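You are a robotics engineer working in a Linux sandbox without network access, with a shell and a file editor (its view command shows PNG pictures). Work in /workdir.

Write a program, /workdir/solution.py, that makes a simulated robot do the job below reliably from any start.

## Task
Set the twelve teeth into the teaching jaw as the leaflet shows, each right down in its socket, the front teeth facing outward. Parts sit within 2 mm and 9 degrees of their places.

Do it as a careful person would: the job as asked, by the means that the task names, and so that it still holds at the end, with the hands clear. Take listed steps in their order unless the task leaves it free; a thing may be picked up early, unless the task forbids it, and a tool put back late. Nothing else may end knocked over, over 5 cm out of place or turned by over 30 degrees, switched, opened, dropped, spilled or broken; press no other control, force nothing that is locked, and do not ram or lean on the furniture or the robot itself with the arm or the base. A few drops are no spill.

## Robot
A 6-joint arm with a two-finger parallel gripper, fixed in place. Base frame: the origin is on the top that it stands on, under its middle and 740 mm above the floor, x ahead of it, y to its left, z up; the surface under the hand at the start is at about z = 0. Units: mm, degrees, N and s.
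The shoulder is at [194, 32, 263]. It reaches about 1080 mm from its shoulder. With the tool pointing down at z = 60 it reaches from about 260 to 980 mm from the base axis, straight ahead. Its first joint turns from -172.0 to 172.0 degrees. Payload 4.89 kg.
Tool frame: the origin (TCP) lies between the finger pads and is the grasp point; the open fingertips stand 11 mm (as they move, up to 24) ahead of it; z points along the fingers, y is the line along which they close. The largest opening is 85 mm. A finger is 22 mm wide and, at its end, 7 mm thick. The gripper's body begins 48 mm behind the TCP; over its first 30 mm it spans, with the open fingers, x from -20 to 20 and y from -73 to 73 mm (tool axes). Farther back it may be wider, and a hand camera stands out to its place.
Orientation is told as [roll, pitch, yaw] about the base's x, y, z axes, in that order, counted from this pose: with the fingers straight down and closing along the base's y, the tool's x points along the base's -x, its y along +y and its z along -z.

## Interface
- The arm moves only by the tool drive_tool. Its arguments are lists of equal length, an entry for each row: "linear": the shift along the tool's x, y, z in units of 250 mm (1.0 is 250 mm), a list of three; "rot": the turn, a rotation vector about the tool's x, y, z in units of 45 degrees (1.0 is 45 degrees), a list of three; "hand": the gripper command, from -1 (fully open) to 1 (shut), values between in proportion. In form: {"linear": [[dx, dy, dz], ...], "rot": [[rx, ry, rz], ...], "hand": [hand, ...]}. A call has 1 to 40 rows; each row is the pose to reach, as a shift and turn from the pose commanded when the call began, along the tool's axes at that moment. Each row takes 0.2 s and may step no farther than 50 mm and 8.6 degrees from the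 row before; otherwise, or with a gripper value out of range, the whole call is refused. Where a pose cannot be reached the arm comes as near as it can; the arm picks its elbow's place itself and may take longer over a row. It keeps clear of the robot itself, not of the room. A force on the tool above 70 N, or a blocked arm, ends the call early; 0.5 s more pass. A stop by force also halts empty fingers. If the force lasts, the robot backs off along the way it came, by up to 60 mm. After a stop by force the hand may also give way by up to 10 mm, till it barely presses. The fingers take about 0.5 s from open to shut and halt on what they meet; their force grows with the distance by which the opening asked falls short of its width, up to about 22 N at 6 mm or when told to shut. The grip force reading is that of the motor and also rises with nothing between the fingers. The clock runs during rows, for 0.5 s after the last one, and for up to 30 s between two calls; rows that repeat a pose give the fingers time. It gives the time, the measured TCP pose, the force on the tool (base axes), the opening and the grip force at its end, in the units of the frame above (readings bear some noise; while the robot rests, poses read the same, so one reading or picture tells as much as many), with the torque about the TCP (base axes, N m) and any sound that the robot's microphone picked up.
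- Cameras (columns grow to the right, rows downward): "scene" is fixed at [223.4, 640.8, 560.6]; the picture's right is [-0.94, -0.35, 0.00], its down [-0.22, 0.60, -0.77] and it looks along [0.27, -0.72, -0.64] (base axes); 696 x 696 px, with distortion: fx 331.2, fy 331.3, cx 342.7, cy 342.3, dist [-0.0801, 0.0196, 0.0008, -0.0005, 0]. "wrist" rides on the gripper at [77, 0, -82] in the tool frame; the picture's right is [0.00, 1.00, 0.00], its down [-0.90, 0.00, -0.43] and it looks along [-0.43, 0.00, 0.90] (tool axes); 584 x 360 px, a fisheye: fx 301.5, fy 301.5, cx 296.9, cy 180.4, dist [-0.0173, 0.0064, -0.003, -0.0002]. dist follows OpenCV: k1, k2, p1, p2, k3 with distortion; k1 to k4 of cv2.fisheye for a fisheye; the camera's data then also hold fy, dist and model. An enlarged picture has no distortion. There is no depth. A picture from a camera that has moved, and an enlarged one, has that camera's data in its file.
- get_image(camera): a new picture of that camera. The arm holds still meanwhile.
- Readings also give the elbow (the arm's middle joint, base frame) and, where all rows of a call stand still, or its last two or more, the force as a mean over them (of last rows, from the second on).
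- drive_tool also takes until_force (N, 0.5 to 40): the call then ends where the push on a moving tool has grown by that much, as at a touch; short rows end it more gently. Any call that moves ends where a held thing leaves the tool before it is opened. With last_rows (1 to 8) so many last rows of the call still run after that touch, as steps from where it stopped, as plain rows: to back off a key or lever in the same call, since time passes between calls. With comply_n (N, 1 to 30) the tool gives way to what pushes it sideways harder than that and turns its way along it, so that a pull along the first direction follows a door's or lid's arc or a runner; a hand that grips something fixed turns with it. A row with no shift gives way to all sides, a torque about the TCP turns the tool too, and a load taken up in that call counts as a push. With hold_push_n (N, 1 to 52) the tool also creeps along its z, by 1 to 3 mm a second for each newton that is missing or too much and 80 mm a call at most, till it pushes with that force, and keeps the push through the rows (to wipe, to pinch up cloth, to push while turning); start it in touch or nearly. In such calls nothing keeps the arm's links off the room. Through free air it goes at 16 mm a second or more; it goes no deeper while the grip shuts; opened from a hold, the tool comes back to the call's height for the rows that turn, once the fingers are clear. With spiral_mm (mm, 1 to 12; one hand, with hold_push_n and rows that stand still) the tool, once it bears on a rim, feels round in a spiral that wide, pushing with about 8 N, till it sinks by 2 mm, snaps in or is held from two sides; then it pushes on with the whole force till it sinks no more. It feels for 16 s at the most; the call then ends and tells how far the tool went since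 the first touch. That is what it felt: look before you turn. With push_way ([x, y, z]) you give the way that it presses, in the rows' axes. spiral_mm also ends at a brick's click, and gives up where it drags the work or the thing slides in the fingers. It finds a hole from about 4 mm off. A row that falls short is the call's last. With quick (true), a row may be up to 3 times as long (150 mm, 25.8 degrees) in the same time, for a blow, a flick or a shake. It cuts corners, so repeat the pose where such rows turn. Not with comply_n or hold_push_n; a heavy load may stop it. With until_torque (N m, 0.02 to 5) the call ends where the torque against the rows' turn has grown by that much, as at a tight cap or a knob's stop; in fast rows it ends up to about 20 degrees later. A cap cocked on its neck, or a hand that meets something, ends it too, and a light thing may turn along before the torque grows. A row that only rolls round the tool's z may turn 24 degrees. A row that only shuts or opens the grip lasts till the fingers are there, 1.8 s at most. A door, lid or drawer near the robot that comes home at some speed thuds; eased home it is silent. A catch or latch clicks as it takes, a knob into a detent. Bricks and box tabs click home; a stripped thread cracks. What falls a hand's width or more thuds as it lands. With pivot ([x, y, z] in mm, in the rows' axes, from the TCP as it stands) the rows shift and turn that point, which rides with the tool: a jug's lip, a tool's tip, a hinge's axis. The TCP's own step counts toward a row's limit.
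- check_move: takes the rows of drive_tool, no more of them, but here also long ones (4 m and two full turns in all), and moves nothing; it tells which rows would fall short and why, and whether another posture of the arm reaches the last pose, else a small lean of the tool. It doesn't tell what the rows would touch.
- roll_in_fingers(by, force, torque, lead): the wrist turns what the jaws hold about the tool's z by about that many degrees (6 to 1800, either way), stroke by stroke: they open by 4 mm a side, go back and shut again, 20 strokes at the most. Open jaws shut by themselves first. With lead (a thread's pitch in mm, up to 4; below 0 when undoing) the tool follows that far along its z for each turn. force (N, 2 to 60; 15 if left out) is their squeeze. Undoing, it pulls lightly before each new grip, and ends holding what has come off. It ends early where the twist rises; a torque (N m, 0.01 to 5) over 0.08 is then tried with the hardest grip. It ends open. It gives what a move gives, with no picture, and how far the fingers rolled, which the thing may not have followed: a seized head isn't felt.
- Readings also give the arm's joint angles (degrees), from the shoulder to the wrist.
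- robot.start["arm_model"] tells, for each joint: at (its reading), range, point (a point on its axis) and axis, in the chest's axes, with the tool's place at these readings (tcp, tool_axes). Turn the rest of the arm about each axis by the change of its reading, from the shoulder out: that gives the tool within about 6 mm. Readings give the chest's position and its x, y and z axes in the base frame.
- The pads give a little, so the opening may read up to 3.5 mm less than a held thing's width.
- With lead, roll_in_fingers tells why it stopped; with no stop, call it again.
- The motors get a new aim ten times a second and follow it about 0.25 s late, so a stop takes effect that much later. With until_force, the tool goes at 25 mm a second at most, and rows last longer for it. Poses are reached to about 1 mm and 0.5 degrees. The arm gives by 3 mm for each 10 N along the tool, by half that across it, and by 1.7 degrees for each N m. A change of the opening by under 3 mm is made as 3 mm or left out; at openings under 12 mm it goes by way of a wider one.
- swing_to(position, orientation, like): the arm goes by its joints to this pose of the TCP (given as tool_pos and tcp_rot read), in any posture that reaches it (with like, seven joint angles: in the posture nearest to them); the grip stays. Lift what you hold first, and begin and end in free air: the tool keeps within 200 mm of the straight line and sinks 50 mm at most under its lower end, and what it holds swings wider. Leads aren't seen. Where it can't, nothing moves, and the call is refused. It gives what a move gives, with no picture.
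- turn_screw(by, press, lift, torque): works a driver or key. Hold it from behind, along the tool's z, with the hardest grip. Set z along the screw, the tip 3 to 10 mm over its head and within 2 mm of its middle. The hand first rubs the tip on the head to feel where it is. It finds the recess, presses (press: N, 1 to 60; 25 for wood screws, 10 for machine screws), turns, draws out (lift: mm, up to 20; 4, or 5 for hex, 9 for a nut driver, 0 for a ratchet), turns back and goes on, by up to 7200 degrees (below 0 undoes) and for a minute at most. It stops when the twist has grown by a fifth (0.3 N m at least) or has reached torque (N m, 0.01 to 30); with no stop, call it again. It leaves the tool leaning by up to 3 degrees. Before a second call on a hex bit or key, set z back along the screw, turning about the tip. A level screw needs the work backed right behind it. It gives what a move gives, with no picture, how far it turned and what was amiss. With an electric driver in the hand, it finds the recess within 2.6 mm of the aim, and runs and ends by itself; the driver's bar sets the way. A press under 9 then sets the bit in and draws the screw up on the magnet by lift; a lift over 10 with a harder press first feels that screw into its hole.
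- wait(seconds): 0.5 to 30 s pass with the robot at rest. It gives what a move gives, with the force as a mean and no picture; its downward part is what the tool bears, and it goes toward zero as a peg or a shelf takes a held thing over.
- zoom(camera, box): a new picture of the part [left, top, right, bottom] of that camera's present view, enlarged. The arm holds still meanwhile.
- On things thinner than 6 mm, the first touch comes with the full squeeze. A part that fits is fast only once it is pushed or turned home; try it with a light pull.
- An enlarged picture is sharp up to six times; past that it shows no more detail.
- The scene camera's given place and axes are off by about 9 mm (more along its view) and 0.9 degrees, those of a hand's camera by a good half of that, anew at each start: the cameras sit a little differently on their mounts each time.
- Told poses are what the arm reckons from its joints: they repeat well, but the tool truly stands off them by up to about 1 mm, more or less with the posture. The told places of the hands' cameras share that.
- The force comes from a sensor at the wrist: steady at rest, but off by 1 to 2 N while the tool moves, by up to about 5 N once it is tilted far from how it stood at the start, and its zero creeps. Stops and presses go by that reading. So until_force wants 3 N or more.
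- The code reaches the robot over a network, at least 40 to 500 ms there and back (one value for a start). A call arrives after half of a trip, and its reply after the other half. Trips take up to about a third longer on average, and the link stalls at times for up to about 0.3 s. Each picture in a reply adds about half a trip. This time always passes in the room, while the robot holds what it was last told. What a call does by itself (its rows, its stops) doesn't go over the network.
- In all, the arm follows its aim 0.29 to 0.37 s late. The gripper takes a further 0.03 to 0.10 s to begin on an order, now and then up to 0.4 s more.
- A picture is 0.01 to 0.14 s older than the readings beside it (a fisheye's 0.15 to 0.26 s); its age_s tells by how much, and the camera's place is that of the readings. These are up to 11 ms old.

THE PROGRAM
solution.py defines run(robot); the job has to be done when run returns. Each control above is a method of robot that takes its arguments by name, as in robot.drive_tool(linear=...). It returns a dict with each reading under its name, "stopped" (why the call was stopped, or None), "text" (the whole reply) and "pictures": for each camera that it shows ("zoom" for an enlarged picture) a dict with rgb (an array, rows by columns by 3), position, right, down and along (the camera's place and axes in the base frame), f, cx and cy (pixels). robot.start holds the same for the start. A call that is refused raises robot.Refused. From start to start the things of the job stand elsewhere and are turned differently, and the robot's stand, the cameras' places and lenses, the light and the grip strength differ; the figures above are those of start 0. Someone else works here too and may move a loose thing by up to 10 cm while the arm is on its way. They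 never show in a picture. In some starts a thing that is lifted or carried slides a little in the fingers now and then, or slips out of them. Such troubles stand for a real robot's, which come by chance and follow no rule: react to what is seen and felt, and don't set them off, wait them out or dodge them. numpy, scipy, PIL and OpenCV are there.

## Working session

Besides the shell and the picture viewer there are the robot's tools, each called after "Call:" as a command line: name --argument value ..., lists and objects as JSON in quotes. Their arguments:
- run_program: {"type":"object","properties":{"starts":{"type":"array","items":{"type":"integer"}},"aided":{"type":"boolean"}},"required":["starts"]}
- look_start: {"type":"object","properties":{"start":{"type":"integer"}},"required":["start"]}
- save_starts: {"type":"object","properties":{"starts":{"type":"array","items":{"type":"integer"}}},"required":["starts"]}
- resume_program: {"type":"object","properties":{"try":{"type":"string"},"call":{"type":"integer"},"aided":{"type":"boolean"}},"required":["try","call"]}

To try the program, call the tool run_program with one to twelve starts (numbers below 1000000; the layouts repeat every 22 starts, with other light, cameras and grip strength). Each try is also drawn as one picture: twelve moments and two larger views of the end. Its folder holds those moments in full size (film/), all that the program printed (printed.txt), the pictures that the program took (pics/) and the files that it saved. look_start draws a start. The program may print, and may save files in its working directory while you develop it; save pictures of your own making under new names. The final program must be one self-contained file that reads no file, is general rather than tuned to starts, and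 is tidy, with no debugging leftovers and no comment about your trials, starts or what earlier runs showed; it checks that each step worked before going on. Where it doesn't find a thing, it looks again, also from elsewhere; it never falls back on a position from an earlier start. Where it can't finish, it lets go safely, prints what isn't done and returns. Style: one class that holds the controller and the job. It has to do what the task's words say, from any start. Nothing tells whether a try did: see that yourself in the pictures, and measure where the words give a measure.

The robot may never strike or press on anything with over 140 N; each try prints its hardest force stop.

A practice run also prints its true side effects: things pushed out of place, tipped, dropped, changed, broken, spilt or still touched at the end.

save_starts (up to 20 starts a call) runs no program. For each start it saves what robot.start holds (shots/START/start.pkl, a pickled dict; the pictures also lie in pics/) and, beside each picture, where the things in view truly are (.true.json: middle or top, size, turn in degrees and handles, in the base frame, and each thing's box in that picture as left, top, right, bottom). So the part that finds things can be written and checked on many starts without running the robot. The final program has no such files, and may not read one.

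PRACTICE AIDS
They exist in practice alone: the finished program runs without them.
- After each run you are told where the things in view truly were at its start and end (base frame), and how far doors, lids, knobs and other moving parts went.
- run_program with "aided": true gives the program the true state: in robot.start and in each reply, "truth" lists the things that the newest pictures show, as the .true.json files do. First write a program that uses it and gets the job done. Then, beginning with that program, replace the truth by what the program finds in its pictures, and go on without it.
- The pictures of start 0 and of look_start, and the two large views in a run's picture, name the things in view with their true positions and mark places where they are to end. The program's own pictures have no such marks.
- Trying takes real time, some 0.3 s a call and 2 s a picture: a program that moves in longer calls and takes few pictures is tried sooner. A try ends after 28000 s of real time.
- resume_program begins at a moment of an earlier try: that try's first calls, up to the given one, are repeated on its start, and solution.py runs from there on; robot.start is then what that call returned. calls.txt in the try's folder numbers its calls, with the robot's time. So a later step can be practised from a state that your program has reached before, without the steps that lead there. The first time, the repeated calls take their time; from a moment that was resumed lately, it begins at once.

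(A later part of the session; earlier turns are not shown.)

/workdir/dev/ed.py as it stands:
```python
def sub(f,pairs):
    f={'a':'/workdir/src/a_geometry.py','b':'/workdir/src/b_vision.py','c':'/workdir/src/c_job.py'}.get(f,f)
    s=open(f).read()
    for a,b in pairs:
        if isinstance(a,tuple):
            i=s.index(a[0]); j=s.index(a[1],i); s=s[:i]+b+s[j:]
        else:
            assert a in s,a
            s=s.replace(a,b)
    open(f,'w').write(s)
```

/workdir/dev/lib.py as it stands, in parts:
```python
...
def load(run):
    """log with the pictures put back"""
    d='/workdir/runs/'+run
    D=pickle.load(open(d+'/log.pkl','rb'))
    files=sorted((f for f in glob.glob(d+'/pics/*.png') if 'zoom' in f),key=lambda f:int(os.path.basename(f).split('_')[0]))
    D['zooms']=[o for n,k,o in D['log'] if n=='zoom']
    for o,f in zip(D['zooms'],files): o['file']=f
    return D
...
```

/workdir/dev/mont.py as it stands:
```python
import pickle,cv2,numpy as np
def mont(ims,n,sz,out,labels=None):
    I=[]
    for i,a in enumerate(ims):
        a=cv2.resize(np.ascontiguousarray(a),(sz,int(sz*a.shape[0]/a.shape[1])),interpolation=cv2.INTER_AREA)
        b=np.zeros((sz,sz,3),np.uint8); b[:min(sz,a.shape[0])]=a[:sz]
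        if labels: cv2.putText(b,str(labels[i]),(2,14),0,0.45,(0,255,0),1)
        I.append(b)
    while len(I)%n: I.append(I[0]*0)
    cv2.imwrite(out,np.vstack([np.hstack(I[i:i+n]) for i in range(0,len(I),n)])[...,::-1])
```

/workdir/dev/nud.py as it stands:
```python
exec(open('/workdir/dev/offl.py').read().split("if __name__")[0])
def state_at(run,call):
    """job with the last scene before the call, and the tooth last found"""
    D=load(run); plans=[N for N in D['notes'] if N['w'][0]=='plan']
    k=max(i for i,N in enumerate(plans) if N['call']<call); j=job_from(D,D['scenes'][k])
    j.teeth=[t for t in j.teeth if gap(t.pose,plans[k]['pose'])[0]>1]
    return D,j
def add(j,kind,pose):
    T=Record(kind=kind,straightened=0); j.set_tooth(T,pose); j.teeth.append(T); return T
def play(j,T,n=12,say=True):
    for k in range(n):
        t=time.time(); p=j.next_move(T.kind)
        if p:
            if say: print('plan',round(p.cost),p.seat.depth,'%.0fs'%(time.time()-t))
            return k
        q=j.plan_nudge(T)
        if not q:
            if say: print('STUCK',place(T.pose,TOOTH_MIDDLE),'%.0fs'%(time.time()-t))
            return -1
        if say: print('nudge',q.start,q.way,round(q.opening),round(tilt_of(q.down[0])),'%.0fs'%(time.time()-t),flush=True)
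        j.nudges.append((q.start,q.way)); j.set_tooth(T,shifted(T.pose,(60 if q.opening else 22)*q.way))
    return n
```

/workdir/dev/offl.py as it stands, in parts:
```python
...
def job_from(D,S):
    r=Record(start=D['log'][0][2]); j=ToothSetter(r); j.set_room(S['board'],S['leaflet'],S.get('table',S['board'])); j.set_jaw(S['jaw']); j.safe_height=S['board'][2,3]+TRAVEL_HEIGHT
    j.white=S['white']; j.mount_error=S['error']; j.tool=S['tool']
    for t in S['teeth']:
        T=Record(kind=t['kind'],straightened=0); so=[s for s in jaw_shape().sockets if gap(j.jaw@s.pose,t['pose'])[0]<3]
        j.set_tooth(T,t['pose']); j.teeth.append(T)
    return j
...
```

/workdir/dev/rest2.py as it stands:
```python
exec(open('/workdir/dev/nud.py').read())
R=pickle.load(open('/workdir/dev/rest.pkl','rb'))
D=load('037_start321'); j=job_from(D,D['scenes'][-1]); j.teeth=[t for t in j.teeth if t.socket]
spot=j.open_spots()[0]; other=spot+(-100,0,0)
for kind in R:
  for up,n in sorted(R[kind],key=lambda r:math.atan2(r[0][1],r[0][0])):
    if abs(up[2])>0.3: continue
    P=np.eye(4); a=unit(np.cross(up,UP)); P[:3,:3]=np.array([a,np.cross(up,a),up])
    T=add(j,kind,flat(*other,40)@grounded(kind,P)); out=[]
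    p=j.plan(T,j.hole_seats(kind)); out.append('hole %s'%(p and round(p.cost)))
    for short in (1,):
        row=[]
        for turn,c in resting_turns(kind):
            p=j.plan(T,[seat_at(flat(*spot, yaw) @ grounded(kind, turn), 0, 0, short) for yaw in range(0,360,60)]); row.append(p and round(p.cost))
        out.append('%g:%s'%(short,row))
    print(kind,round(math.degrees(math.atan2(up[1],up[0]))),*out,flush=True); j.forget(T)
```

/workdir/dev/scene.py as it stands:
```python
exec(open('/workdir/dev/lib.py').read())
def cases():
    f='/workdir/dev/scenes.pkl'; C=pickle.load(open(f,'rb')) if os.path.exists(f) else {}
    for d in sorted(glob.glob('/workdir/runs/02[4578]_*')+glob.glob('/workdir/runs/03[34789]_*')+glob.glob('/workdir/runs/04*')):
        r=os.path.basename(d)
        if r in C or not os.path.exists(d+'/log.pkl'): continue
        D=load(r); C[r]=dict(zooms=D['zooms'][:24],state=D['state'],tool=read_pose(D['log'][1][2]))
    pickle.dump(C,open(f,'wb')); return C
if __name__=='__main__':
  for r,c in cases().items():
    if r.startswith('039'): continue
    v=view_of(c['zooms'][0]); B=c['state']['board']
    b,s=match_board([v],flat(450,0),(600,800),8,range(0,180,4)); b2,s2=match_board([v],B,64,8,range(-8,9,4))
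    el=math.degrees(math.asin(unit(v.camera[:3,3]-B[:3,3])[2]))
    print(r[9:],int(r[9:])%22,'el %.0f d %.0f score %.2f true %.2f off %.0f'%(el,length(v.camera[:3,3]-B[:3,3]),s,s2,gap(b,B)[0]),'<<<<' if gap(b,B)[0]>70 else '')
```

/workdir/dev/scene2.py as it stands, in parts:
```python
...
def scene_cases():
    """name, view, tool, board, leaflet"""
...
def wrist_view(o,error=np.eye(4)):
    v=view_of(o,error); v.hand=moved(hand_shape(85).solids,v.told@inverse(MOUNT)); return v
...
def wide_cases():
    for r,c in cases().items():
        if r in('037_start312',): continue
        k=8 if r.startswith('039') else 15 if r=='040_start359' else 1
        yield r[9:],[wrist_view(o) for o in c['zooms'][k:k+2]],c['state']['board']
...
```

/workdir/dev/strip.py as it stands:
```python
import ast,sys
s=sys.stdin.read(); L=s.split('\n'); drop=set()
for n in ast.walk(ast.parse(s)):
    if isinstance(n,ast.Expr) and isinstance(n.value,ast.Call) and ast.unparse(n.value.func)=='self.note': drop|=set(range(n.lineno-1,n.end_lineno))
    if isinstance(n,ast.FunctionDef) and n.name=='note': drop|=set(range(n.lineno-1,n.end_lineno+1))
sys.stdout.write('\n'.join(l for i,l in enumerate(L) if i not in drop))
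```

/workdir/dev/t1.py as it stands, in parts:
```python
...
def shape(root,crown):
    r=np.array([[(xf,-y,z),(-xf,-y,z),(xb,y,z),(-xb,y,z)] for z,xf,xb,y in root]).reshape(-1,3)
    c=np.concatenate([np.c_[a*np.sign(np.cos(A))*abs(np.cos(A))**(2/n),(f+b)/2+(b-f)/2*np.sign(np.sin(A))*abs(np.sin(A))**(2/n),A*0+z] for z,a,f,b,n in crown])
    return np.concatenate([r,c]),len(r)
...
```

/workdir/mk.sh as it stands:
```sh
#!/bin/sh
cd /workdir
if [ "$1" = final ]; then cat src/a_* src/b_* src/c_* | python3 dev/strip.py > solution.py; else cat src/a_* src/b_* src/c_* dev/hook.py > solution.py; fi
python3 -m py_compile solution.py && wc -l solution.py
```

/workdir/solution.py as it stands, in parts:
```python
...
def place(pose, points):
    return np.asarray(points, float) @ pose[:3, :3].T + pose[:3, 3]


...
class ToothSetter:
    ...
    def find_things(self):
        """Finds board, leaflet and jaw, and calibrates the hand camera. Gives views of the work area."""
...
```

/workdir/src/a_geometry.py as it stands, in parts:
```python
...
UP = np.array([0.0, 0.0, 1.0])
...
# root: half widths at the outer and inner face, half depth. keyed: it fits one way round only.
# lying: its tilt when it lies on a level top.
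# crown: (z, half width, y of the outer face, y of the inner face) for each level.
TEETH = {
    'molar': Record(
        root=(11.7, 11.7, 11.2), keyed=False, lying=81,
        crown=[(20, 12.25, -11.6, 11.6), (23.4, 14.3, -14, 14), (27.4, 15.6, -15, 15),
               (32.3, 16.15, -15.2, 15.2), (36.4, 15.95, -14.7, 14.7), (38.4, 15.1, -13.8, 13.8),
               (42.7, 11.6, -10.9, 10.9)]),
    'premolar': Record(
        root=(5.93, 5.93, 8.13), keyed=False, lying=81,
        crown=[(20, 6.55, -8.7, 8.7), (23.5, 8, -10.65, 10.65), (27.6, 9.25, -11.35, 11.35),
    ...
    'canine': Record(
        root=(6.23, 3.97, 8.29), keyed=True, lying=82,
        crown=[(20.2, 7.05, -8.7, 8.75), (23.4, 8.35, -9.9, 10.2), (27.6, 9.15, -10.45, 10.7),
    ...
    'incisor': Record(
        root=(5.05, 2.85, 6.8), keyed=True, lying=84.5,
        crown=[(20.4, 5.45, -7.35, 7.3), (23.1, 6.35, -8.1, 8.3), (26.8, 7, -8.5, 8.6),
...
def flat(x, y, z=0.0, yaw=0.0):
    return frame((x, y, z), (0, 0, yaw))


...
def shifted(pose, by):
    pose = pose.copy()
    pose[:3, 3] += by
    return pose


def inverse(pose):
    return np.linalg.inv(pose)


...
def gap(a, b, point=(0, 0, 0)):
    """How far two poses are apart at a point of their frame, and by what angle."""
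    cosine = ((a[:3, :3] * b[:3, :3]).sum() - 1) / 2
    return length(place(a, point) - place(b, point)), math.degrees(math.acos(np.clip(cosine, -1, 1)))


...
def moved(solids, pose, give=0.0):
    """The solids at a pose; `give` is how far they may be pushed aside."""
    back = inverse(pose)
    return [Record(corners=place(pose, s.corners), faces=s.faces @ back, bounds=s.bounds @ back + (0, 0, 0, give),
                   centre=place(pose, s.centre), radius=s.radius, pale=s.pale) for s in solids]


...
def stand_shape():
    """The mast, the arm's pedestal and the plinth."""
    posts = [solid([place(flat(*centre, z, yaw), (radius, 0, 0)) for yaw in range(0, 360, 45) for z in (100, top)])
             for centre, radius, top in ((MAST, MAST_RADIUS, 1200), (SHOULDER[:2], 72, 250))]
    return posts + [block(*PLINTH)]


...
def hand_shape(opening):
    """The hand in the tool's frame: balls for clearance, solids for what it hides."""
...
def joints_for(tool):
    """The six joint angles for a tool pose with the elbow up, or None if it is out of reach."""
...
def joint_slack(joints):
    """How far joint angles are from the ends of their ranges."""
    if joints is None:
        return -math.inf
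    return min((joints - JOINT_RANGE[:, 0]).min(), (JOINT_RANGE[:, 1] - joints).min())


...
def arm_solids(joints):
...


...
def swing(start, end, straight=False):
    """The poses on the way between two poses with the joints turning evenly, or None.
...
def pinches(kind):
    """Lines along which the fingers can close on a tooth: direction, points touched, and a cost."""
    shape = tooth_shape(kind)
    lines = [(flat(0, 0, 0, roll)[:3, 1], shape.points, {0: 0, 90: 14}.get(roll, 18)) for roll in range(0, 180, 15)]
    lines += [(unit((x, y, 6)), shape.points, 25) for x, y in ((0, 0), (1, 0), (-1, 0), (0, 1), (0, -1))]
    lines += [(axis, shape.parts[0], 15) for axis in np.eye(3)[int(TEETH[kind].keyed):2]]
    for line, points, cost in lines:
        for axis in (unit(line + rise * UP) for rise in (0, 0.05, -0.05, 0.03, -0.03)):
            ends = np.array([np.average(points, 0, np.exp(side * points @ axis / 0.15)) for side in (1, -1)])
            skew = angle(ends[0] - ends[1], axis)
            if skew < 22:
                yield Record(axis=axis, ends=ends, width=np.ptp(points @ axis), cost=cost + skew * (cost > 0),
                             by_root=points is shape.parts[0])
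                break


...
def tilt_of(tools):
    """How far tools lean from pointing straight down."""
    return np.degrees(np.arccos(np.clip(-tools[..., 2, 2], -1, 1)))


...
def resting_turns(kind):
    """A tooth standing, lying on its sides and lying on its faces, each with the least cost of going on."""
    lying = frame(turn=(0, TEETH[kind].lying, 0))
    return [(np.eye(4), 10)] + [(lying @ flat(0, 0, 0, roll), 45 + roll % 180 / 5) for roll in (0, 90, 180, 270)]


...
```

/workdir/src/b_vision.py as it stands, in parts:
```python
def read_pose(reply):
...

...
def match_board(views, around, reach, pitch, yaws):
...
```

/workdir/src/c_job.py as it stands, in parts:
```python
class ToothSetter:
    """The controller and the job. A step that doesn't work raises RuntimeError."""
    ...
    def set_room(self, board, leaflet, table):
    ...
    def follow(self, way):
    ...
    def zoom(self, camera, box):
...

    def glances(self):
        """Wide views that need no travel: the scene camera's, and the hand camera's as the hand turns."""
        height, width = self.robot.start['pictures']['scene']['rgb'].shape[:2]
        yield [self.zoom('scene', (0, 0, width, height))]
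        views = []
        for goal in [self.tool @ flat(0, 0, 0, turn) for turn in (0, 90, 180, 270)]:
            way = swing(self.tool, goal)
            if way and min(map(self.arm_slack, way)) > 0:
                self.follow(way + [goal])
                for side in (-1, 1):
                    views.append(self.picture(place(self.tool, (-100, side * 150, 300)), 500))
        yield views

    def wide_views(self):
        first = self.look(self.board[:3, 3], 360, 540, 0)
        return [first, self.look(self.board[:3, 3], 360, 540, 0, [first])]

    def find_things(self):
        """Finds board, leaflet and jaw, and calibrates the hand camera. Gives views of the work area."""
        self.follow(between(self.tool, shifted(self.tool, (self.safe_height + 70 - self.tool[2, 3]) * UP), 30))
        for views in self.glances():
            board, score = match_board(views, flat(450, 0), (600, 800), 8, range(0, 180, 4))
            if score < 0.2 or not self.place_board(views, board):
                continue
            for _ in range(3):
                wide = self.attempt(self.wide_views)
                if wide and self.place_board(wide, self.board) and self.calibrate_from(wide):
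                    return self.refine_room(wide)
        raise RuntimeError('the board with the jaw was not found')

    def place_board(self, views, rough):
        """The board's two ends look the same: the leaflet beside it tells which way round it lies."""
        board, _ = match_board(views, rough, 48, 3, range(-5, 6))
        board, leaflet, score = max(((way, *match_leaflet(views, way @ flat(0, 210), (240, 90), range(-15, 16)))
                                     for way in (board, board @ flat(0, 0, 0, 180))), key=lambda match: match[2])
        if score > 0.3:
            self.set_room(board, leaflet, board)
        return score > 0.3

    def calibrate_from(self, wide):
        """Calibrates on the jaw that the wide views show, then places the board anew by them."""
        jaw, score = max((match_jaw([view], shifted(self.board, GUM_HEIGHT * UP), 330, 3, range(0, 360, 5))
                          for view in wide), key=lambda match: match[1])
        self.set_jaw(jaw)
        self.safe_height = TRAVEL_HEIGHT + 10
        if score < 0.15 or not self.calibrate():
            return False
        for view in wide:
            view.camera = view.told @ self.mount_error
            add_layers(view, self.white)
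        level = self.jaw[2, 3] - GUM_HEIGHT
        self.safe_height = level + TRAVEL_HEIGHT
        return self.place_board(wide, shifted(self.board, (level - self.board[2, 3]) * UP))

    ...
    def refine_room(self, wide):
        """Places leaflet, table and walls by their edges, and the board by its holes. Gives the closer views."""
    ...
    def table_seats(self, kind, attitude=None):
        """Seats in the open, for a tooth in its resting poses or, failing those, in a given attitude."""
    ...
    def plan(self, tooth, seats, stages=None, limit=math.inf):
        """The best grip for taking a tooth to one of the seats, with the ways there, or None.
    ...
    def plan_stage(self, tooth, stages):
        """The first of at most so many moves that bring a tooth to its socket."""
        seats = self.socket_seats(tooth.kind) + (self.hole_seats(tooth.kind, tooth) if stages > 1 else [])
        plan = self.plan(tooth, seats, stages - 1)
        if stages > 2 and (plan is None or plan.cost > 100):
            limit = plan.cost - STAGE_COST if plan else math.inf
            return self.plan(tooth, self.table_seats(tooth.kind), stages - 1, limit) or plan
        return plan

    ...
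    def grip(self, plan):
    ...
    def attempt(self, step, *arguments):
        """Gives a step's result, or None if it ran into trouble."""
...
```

```bash
cd /workdir && python3 - <<'E'
exec(open('dev/ed.py').read())
sub('c',[(("    def glances(self):","    def wide_views"),'''    def whole_view(self, camera):
        """All that a camera shows, with the robot itself left out."""
        height, width = self.robot.start['pictures'][camera]['rgb'].shape[:2]
        view = self.zoom(camera, (0, 0, width, height))
        view.hand = moved(hand_shape(85).solids, self.tool) + arm_solids(joints_for(self.tool)) + self.stand
        return view

    def glances(self):
        """Wide views that need no travel: the scene camera's, and the hand camera's as the hand turns."""
        yield [self.whole_view('scene')]
        views = []
        for goal in [self.tool @ flat(0, 0, 0, turn) for turn in range(0, 360, 60)]:
            way = swing(self.tool, goal)
            if way and min(map(self.arm_slack, way)) > 0:
                self.follow(way + [goal])
            views.append(self.whole_view('wrist'))
        yield views

'''),
(("        for views in self.glances():","        raise RuntimeError('the board with"),'''        for _ in filter(self.place_board, self.glances()):
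            for _ in range(4):
                aim, wide = self.board, self.attempt(self.wide_views)
                if wide and self.place_board(wide) and gap(aim, self.board)[0] < 80 and self.calibrate_from(wide):
                    return self.refine_room(wide)
'''),
(("    def place_board(","    def calibrate_from"),'''    def place_board(self, views, level=0.0):
        """Finds the board. Its two ends look the same: the leaflet beside it tells which way round it lies."""
        rough, likeness = match_board(views, flat(450, 0, level), (600, 800), 8, range(0, 180, 4))
        board, _ = match_board(views, rough, 48, 3, range(-5, 6))
        board, leaflet, score = max(((way, *match_leaflet(views, way @ flat(0, 210), (240, 90), range(-15, 16)))
                                     for way in (board, board @ flat(0, 0, 0, 180))), key=lambda match: match[2])
        found = likeness > 0.22 and score > 0.3
        if found:
            self.set_room(board, leaflet, board)
        return found

'''),
("self.place_board(wide, shifted(self.board, (level - self.board[2, 3]) * UP))","self.place_board(wide, level)"),
("self.plan(tooth, self.table_seats(tooth.kind), stages - 1, limit)","self.plan(tooth, self.table_seats(tooth.kind, tooth.pose), stages - 1, limit)"),
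])
E
cat > /tmp/q8.py <<'E'
exec(open('/workdir/dev/scene2.py').read().split("\nif __name__==")[0])
j=ToothSetter(Record(start=_R)); R=[]; ml=match_leaflet; L=[]
def match_leaflet(*a): o=ml(*a); L.append(o[1]); return o
def gen():
    if sys.argv[1]=='s':
        for n,v,tool,B in scene_cases():
            v.hand=moved(hand_shape(85).solids,tool)+arm_solids(joints_for(tool))+stand_shape(); yield n,[v],B
    else:
        yield from wide_cases()
        for r,c in cases().items():
            if r.startswith('039') or r=='040_start359':
                V=[wrist_view(o) for o in c['zooms'][7*(r[2]=='0'):][:8:2]]
                for v in V: v.hand+=arm_solids(joints_for(v.told@inverse(MOUNT)))+stand_shape()
                yield 'g'+r,V,c['state']['board']
for n,V,B in gen():
    L.clear(); ok=j.place_board(V); R.append((max(L),min(L),*gap(j.board,B)))
    if not ok or R[-1][2]>60 or R[-1][3]>8 or max(L)<.45 or min(L)>.25 or n[0]=='g': print(n,ok,np.array(R[-1]),flush=True)
print(np.percentile(R,(0,2,10,50,90,98,100),axis=0).T)
E
(timeout 560 python3 /tmp/q8.py s > /tmp/s.txt 2>&1 & timeout 560 python3 /tmp/q8.py w > /tmp/w.txt 2>&1; wait); cat /tmp/s.txt /tmp/w.txt
```

```text
s1005 True [ 0.79  0.31 11.88  0.  ]
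s1027 True [ 0.88  0.27 19.24  1.  ]
s1102 True [ 0.38  0.05 17.79  1.  ]
213 True [0.84 0.3  7.94 0.  ]
214 True [ 0.8   0.25 33.6   0.63]
368 True [ 0.9   0.27 16.59  0.12]
[[ 0.38  0.48  0.65  0.83  0.89  0.91  0.93]
 [ 0.03  0.03  0.05  0.09  0.2   0.26  0.31]
 [ 0.31  1.3   2.87 10.87 23.27 33.9  46.06]
 [ 0.    0.    0.    0.56  1.12  2.    3.  ]]
g039_start352 True [0.62 0.07 5.48 0.2 ]
AttributeError: 'NoneType' object has no attribute 'radians'

The above exception was the direct cause of the following exception:

Traceback (most recent call last):
  File "/tmp/q8.py", line 15, in <module>
    for n,V,B in gen():
                 ~~~^^
  File "/tmp/q8.py", line 13, in gen
    for v in V: v.hand+=arm_solids(joints_for(v.told@inverse(MOUNT)))+stand_shape()
                        ~~~~~~~~~~^^^^^^^^^^^^^^^^^^^^^^^^^^^^^^^^^^^
  File "/workdir/src/a_geometry.py", line 446, in arm_solids
    return [solid(ball[:3] + (ball[3] + 12) * DIRECTIONS) for ball in np.vstack(arm_balls(joints))]
                                                                                ~~~~~~~~~^^^^^^^^
  File "/workdir/src/a_geometry.py", line 433, in arm_balls
    arm = arm_at(joints)
  File "/workdir/src/a_geometry.py", line 417, in arm_at
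    base, shoulder, elbow, wrist, swing, roll = np.radians(joints)
                                                ~~~~~~~~~~^^^^^^^^
TypeError: loop of ufunc does not support argument 0 of type NoneType which has no callable radians method
```

```bash
cd /workdir && python3 - <<'E'
exec(open('/workdir/dev/lib.py').read())
E=[];S=[]
for s in os.listdir('shots'):
    R=pickle.load(open(f'shots/{s}/start.pkl','rb')); q=joints_for(read_pose(R)); E.append(abs(q-np.delete(R['joint angles'],2)).max()); S.append((joint_slack(q),*R['tool_pos'],*q))
print(max(E)); print(np.percentile(S,(0,50,100),axis=0))
D=load('039_start355')
for n,k,o in D['log'][:16]: print(n,o.get('tool_pos'),o.get('tcp_rot'),o['pictures']['zoom']['along'] if n=='zoom' else '')
E
```

```text
0.27443182112529385
[[  28.03 -120.4  -609.9   258.6  -113.13  -15.35   87.16   99.2    89.86 -113.03]
 [  48.39  448.6  -186.7   308.2   -37.27    2.48  107.61  110.03   90.    -37.37]
 [  68.84  638.2   584.5   368.9    94.5    18.23  127.97  118.41   90.13   94.5 ]]
start [494.0, -246.5, 328.9] [0.0, 0.0, 0.0] 
drive_tool [494.1, -246.6, 380.1] [-0.1, -0.1, 0.0] 
zoom None None [ 0.33  0.34 -0.88]
drive_tool [494.1, -246.7, 379.9] [0.0, 0.0, 0.0] 
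zoom None None [ 0.43 -0.   -0.9 ]
zoom None None [ 0.43 -0.   -0.9 ]
drive_tool [494.2, -246.6, 379.6] [-0.1, -0.1, -89.8] 
zoom None None [ 0.   -0.43 -0.9 ]
zoom None None [ 0.   -0.43 -0.9 ]
drive_tool [494.2, -246.7, 380.1] [0.2, 0.2, 179.8] 
zoom None None [-0.43 -0.   -0.9 ]
zoom None None [-0.43 -0.   -0.9 ]
drive_tool [494.2, -246.7, 380.5] [0.4, 0.1, -82.1] 
drive_tool [494.4, -246.5, 380.2] [-0.4, -0.1, 16.3] 
drive_tool [493.1, -246.8, 380.0] [0.0, 0.0, 90.0] 
zoom None None [ 0.    0.43 -0.9 ]
```

```bash
cd /workdir && sed -i "s/\[7\*(r\[2\]=='0'):\]/[7 if r[2]=='0' else 1:]/" /tmp/q8.py && sed -i "s/k=8 if r.startswith('039')/k=9 if r.startswith('039')/" dev/scene2.py; cat > /tmp/q9.py <<'E'
exec(open('/workdir/dev/nud.py').read())
for run in ('040_start387','040_start365','040_start357','037_start321'):
  D=load(run); plans=[N for N in D['notes'] if N['w'][0]=='plan']
  for k,N in enumerate(plans):
    if N['w'][1]=='incisor' and N['w'][2]>140:
        j=job_from(D,D['scenes'][k]); T=min(j.teeth,key=lambda t:gap(t.pose,N['pose'])[0])
        t=time.time(); p=j.plan_stage(T,3); print(run,k,T.pose[2,:3],N['text'],'->',p and (round(p.cost),round(p.width),p.seat.depth,p.seat.pose[2,:3].round(2),round(tilt_of(p.take.empty[0]))),round(time.time()-t,1),flush=True)
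E
(timeout 560 python3 /tmp/q9.py > /tmp/s.txt 2>&1 & timeout 560 python3 /tmp/q8.py w > /tmp/w.txt 2>&1; wait); cat /tmp/s.txt /tmp/w.txt
```

```text
040_start387 12 [-0.53  0.85 -0.07] plan incisor 177.76 0 17.26 30.26 5.33 -> (205, 17, 0, array([-0.53,  0.85, -0.07]), 5) 59.3
040_start387 13 [-0.99 -0.11  0.13] plan incisor 157.34 0 17.10 30.10 7.14 -> (157, 17, 0, array([-1. ,  0. ,  0.1]), 7) 52.0
040_start387 14 [-0.99 -0.11  0.13] plan incisor 148.74 0 17.10 30.10 6.78 -> (149, 17, 0, array([-1. ,  0. ,  0.1]), 7) 58.4
040_start365 12 [-0.52  0.85 -0.07] plan incisor 176.52 0 17.26 30.26 5.38 -> (201, 17, 0, array([-0.52,  0.85, -0.07]), 5) 31.7
040_start357 15 [-0.54  0.84 -0.07] plan incisor 183.63 0 47.92 60.92 12.91 -> (209, 48, 0, array([-0.54,  0.84, -0.07]), 13) 264.6
037_start321 12 [-0.52  0.85 -0.07] plan incisor 226.98 0 17.59 22.59 13.91 -> (201, 17, 0, array([-0.52,  0.85, -0.07]), 5) 33.6
037_start321 13 [-0.53  0.84 -0.07] plan incisor 169.09 0 47.92 60.92 2.57 -> (131, 17, 11, array([0., 0., 1.]), 44) 3.8
037_start321 14 [-0.53  0.84 -0.07] plan incisor 169.66 0 47.92 60.92 2.75 -> (131, 17, 11, array([0., 0., 1.]), 44) 3.5
g039_start352 True [0.75 0.09 4.17 0.2 ]
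g039_start355 True [0.78 0.11 2.14 0.38]
g039_start362 True [0.76 0.11 1.37 0.6 ]
g039_start369 True [0.81 0.12 3.08 0.17]
g040_start359 True [  0.43   0.24 212.69   0.59]
[[  0.43   0.48   0.59   0.77   0.86   0.88   0.88]
 [  0.01   0.02   0.03   0.08   0.18   0.22   0.24]
 [  0.05   0.37   0.61   1.56   4.56  10.38 212.69]
 [  0.     0.     0.12   0.42   0.97   1.21   1.48]]
```

```bash
cd /workdir && python3 - <<'E'
exec(open('dev/ed.py').read())
sub('a',[("# lying: its tilt when it lies on a level top.","# lying: its tilt when it lies on a level top, and rolls: the turns about its axis in which it stays so."),
("root=(11.7, 11.7, 11.2), keyed=False, lying=81,","root=(11.7, 11.7, 11.2), keyed=False, lying=81, rolls=(0, 90, 180, 270),"),
("root=(5.93, 5.93, 8.13), keyed=False, lying=81,","root=(5.93, 5.93, 8.13), keyed=False, lying=81, rolls=(0, 90, 180, 270),"),
("keyed=True, lying=82,","keyed=True, lying=81, rolls=(-7, 90, 187, 270),"),
("keyed=True, lying=84.5,","keyed=True, lying=83.5, rolls=(-7, 187, 270),"),
("    lines = [(flat(0, 0, 0, roll)[:3, 1], shape.points, {0: 0, 90: 14}.get(roll, 18)) for roll in range(0, 180, 15)]",
 "    rolls = sorted({*range(0, 180, 15), *(roll % 180 for roll in TEETH[kind].rolls)})\n    lines = [(flat(0, 0, 0, roll)[:3, 1], shape.points, {0: 0, 90: 14}.get(roll, 18)) for roll in rolls]"),
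("    return [(np.eye(4), 10)] + [(lying @ flat(0, 0, 0, roll), 45 + roll % 180 / 5) for roll in (0, 90, 180, 270)]",
 "    return [(np.eye(4), 10)] + [(lying @ flat(0, 0, 0, roll), 63 if roll % 180 == 90 else 45)\n                                for roll in TEETH[kind].rolls]"),
])
sub('c',[("view.hand = moved(hand_shape(85).solids, self.tool) + arm_solids(joints_for(self.tool)) + self.stand",
"joints = np.delete(self.reading['joint angles'], 2)\n        view.hand = moved(hand_shape(85).solids, self.tool) + arm_solids(joints) + self.stand")])
E
(timeout 560 python3 /tmp/q9.py > /tmp/s.txt 2>&1 & timeout 560 python3 dev/rest2.py > /tmp/w.txt 2>&1; wait); cat /tmp/s.txt; grep -E "canine|incisor" /tmp/w.txt
```

```text
040_start387 12 [-0.53  0.85 -0.07] plan incisor 177.76 0 17.26 30.26 5.33 -> (205, 17, 0, array([-0.53,  0.85, -0.07]), 5) 59.8
040_start387 13 [-0.99 -0.11  0.13] plan incisor 157.34 0 17.10 30.10 7.14 -> (150, 17, 0, array([0., 0., 1.]), 23) 103.9
040_start387 14 [-0.99 -0.11  0.13] plan incisor 148.74 0 17.10 30.10 6.78 -> (153, 17, 11, array([-0., -0.,  1.]), 53) 106.9
040_start365 12 [-0.52  0.85 -0.07] plan incisor 176.52 0 17.26 30.26 5.38 -> (201, 17, 0, array([-0.52,  0.85, -0.07]), 5) 30.8
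040_start357 15 [-0.54  0.84 -0.07] plan incisor 183.63 0 47.92 60.92 12.91 -> (209, 48, 0, array([-0.54,  0.84, -0.07]), 13) 253.5
canine -87 hole 89 1:[60, None, None, 96, 35]
canine -7 hole 88 1:[58, None, None, 29, 160]
canine -2 hole 82 1:[53, None, None, 26, None]
canine 61 hole 104 1:[87, None, 73, None, None]
canine 90 hole 90 1:[60, None, 35, None, None]
incisor -88 hole 82 1:[60, None, None, 36]
incisor -54 hole 123 1:[92, None, None, 72]
incisor -7 hole 123 1:[88, None, 42, None]
incisor -1 hole 99 1:[60, None, 35, None]
incisor 21 hole 122 1:[89, None, 78, None]
incisor 25 hole 113 1:[83, None, None, None]
incisor 57 hole 118 1:[144, None, None, None]
incisor 76 hole 107 1:[95, None, None, None]
incisor 83 hole 167 1:[155, None, None, None]
incisor 90 hole 91 1:[69, None, None, None]
```

```bash
cd /workdir && cat > /tmp/q10.py <<'E'
exec(open('/workdir/dev/nud.py').read())
import collections
P=ToothSetter.passage; C=collections.Counter(); U=set()
def passage(s,kind,pose,grip,w,so,m):
    t=time.time(); o=P(s,kind,pose,grip,w,so,m); k=('take' if len(m)==3 else 'leave',bool(o)); C[k]+=1; C[k+('t',)]+=time.time()-t
    if len(m)==1: U.add((pose.tobytes(),grip.tobytes()))
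    return o
ToothSetter.passage=passage
run,k=sys.argv[1],int(sys.argv[2])
D=load(run); plans=[N for N in D['notes'] if N['w'][0]=='plan']; N=plans[k]
j=job_from(D,D['scenes'][k]); T=min(j.teeth,key=lambda t:gap(t.pose,N['pose'])[0])
t=time.time(); p=j.plan_stage(T,3); print(p.cost,time.time()-t,{k:round(v) for k,v in C.items()},len(U))
E
(timeout 560 python3 /tmp/q10.py 040_start357 15 > /tmp/s.txt 2>&1 & timeout 560 python3 /tmp/q10.py 040_start387 14 > /tmp/w.txt 2>&1; wait); cat /tmp/s.txt /tmp/w.txt
```

```text
208.96650157628054 254.62818837165833 {('take', False): 19028, ('take', False, 't'): 35, ('take', True): 7183, ('take', True, 't'): 164, ('leave', True): 1193, ('leave', True, 't'): 36, ('leave', False): 5086, ('leave', False, 't'): 15} 1187
153.46000830529718 106.89653992652893 {('take', False): 264, ('take', False, 't'): 1, ('take', True): 2231, ('take', True, 't'): 53, ('leave', True): 1433, ('leave', True, 't'): 41, ('leave', False): 1539, ('leave', False, 't'): 4} 548
```

```bash
cd /workdir; ./mk.sh && cat >> solution.py <<'E'


def _set(j):
    j.find_things()
    print('found %s mount %s' % (place(j.jaw,(0,-4.6,0)).round(1), j.board[:3,3].round(1)))
ToothSetter.set_teeth=_set
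_g=ToothSetter.glances
ToothSetter.glances=lambda j: itertools.islice(_g(j),1,None)
ToothSetter.run=lambda j:(j.attempt(j.set_teeth))
E
```

```text
1907 solution.py
```

Call:
run_program --starts '[359,370]' --aided true

```text
start 359: the program ran to its end; ended at 147 s after 63 calls; force stops 0; side effects: none; picture: runs/045_start359/film.png
truly, at the start (base frame, mm): teaching jaw middle [522.0, -238.0, 43.0], turned -18.0 degrees; model incisor middle [599.0, -389.0, 36.0], turned 177.0 degrees; model incisor middle [690.0, -161.0, 24.0], turned -128.0 degrees; model incisor middle [829.0, -242.0, 36.0], turned -152.0 degrees; model incisor middle [708.0, -243.0, 36.0], turned -86.0 degrees; model canine middle [156.0, -351.0, 27.0], turned 124.0 degrees; model canine middle [216.0, -390.0, 39.0], turned 124.0 degrees; model premolar middle [421.0, -420.0, 34.0], turned 42.0 degrees; model premolar middle [627.0, -468.0, 10.0], turned 93.0 degrees; model premolar middle [313.0, -189.0, 22.0], turned -42.0 degrees; model premolar middle [470.0, -393.0, 34.0], turned 29.0 degrees; model molar middle [876.0, -342.0, 13.0], turned 92.0 degrees; model molar middle [359.0, -423.0, 34.0], turned -168.0 degrees; tooth board middle [519.0, -324.0, 14.0], turned 177.0 degrees
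truly, at the end (base frame, mm): teaching jaw middle [522.0, -238.0, 43.0], turned -18.0 degrees; model incisor middle [599.0, -389.0, 36.0], turned 177.0 degrees; model incisor middle [690.0, -161.0, 24.0], turned -128.0 degrees; model incisor middle [829.0, -242.0, 36.0], turned -152.0 degrees; model incisor middle [708.0, -243.0, 36.0], turned -86.0 degrees; model canine middle [156.0, -351.0, 27.0], turned 124.0 degrees; model canine middle [216.0, -390.0, 39.0], turned 124.0 degrees; model premolar middle [421.0, -420.0, 34.0], turned 42.0 degrees; model premolar middle [627.0, -468.0, 10.0], turned 93.0 degrees; model premolar middle [313.0, -189.0, 22.0], turned -42.0 degrees; model premolar middle [470.0, -393.0, 34.0], turned 29.0 degrees; model molar middle [876.0, -342.0, 13.0], turned 92.0 degrees; model molar middle [359.0, -423.0, 34.0], turned -168.0 degrees; leaflet middle [503.0, -578.0, 133.0], turned 178.0 degrees; tooth board middle [519.0, -324.0, 14.0], turned 177.0 degrees
found [ 522.  -238.3   50.1] mount [ 519.4 -324.1    0.1]
cpu 9 seated 0

start 370: the program ran to its end; ended at 142 s after 63 calls; force stops 0; side effects: none; picture: runs/045_start370/film.png
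truly, at the start (base frame, mm): teaching jaw middle [143.0, 580.0, 43.0], turned 143.0 degrees; model incisor middle [-50.0, 502.0, 24.0], turned -11.0 degrees; model incisor middle [107.0, 269.0, 24.0], turned 2.0 degrees; model incisor middle [60.0, 450.0, 36.0], turned 93.0 degrees; model incisor middle [10.0, 193.0, 24.0], turned -85.0 degrees; model canine middle [113.0, 755.0, 9.0], turned 5.0 degrees; model canine middle [322.0, 574.0, 27.0], turned -62.0 degrees; model premolar middle [369.0, 720.0, 34.0], turned -60.0 degrees; model premolar middle [-150.0, 374.0, 8.0], turned -37.0 degrees; model premolar middle [285.0, 837.0, 34.0], turned -143.0 degrees; model premolar middle [95.0, 348.0, 34.0], turned -15.0 degrees; model molar middle [-49.0, 418.0, 34.0], turned 10.0 degrees; model molar middle [192.0, 862.0, 14.0], turned -32.0 degrees; tooth board middle [136.0, 538.0, 14.0], turned 54.0 degrees
truly, at the end (base frame, mm): teaching jaw middle [143.0, 580.0, 43.0], turned 143.0 degrees; model incisor middle [-50.0, 502.0, 24.0], turned -11.0 degrees; model incisor middle [107.0, 269.0, 24.0], turned 2.0 degrees; model incisor middle [60.0, 450.0, 36.0], turned 93.0 degrees; model incisor middle [10.0, 193.0, 24.0], turned -85.0 degrees; model canine middle [113.0, 755.0, 9.0], turned 5.0 degrees; model canine middle [322.0, 574.0, 27.0], turned -62.0 degrees; model premolar middle [369.0, 720.0, 34.0], turned -60.0 degrees; model premolar middle [-150.0, 374.0, 8.0], turned -37.0 degrees; model premolar middle [285.0, 837.0, 34.0], turned -143.0 degrees; model premolar middle [95.0, 348.0, 34.0], turned -15.0 degrees; model molar middle [-49.0, 418.0, 34.0], turned 10.0 degrees; model molar middle [192.0, 862.0, 14.0], turned -32.0 degrees;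 leaflet middle [-137.0, 664.0, 133.0], turned 52.0 degrees; tooth board middle [136.0, 538.0, 14.0], turned 54.0 degrees
found [143.2 580.3  50. ] mount [136.4 538.6   0. ]
cpu 9 seated 0
```

```bash
cd /workdir; ./mk.sh
```

```text
1907 solution.py
```

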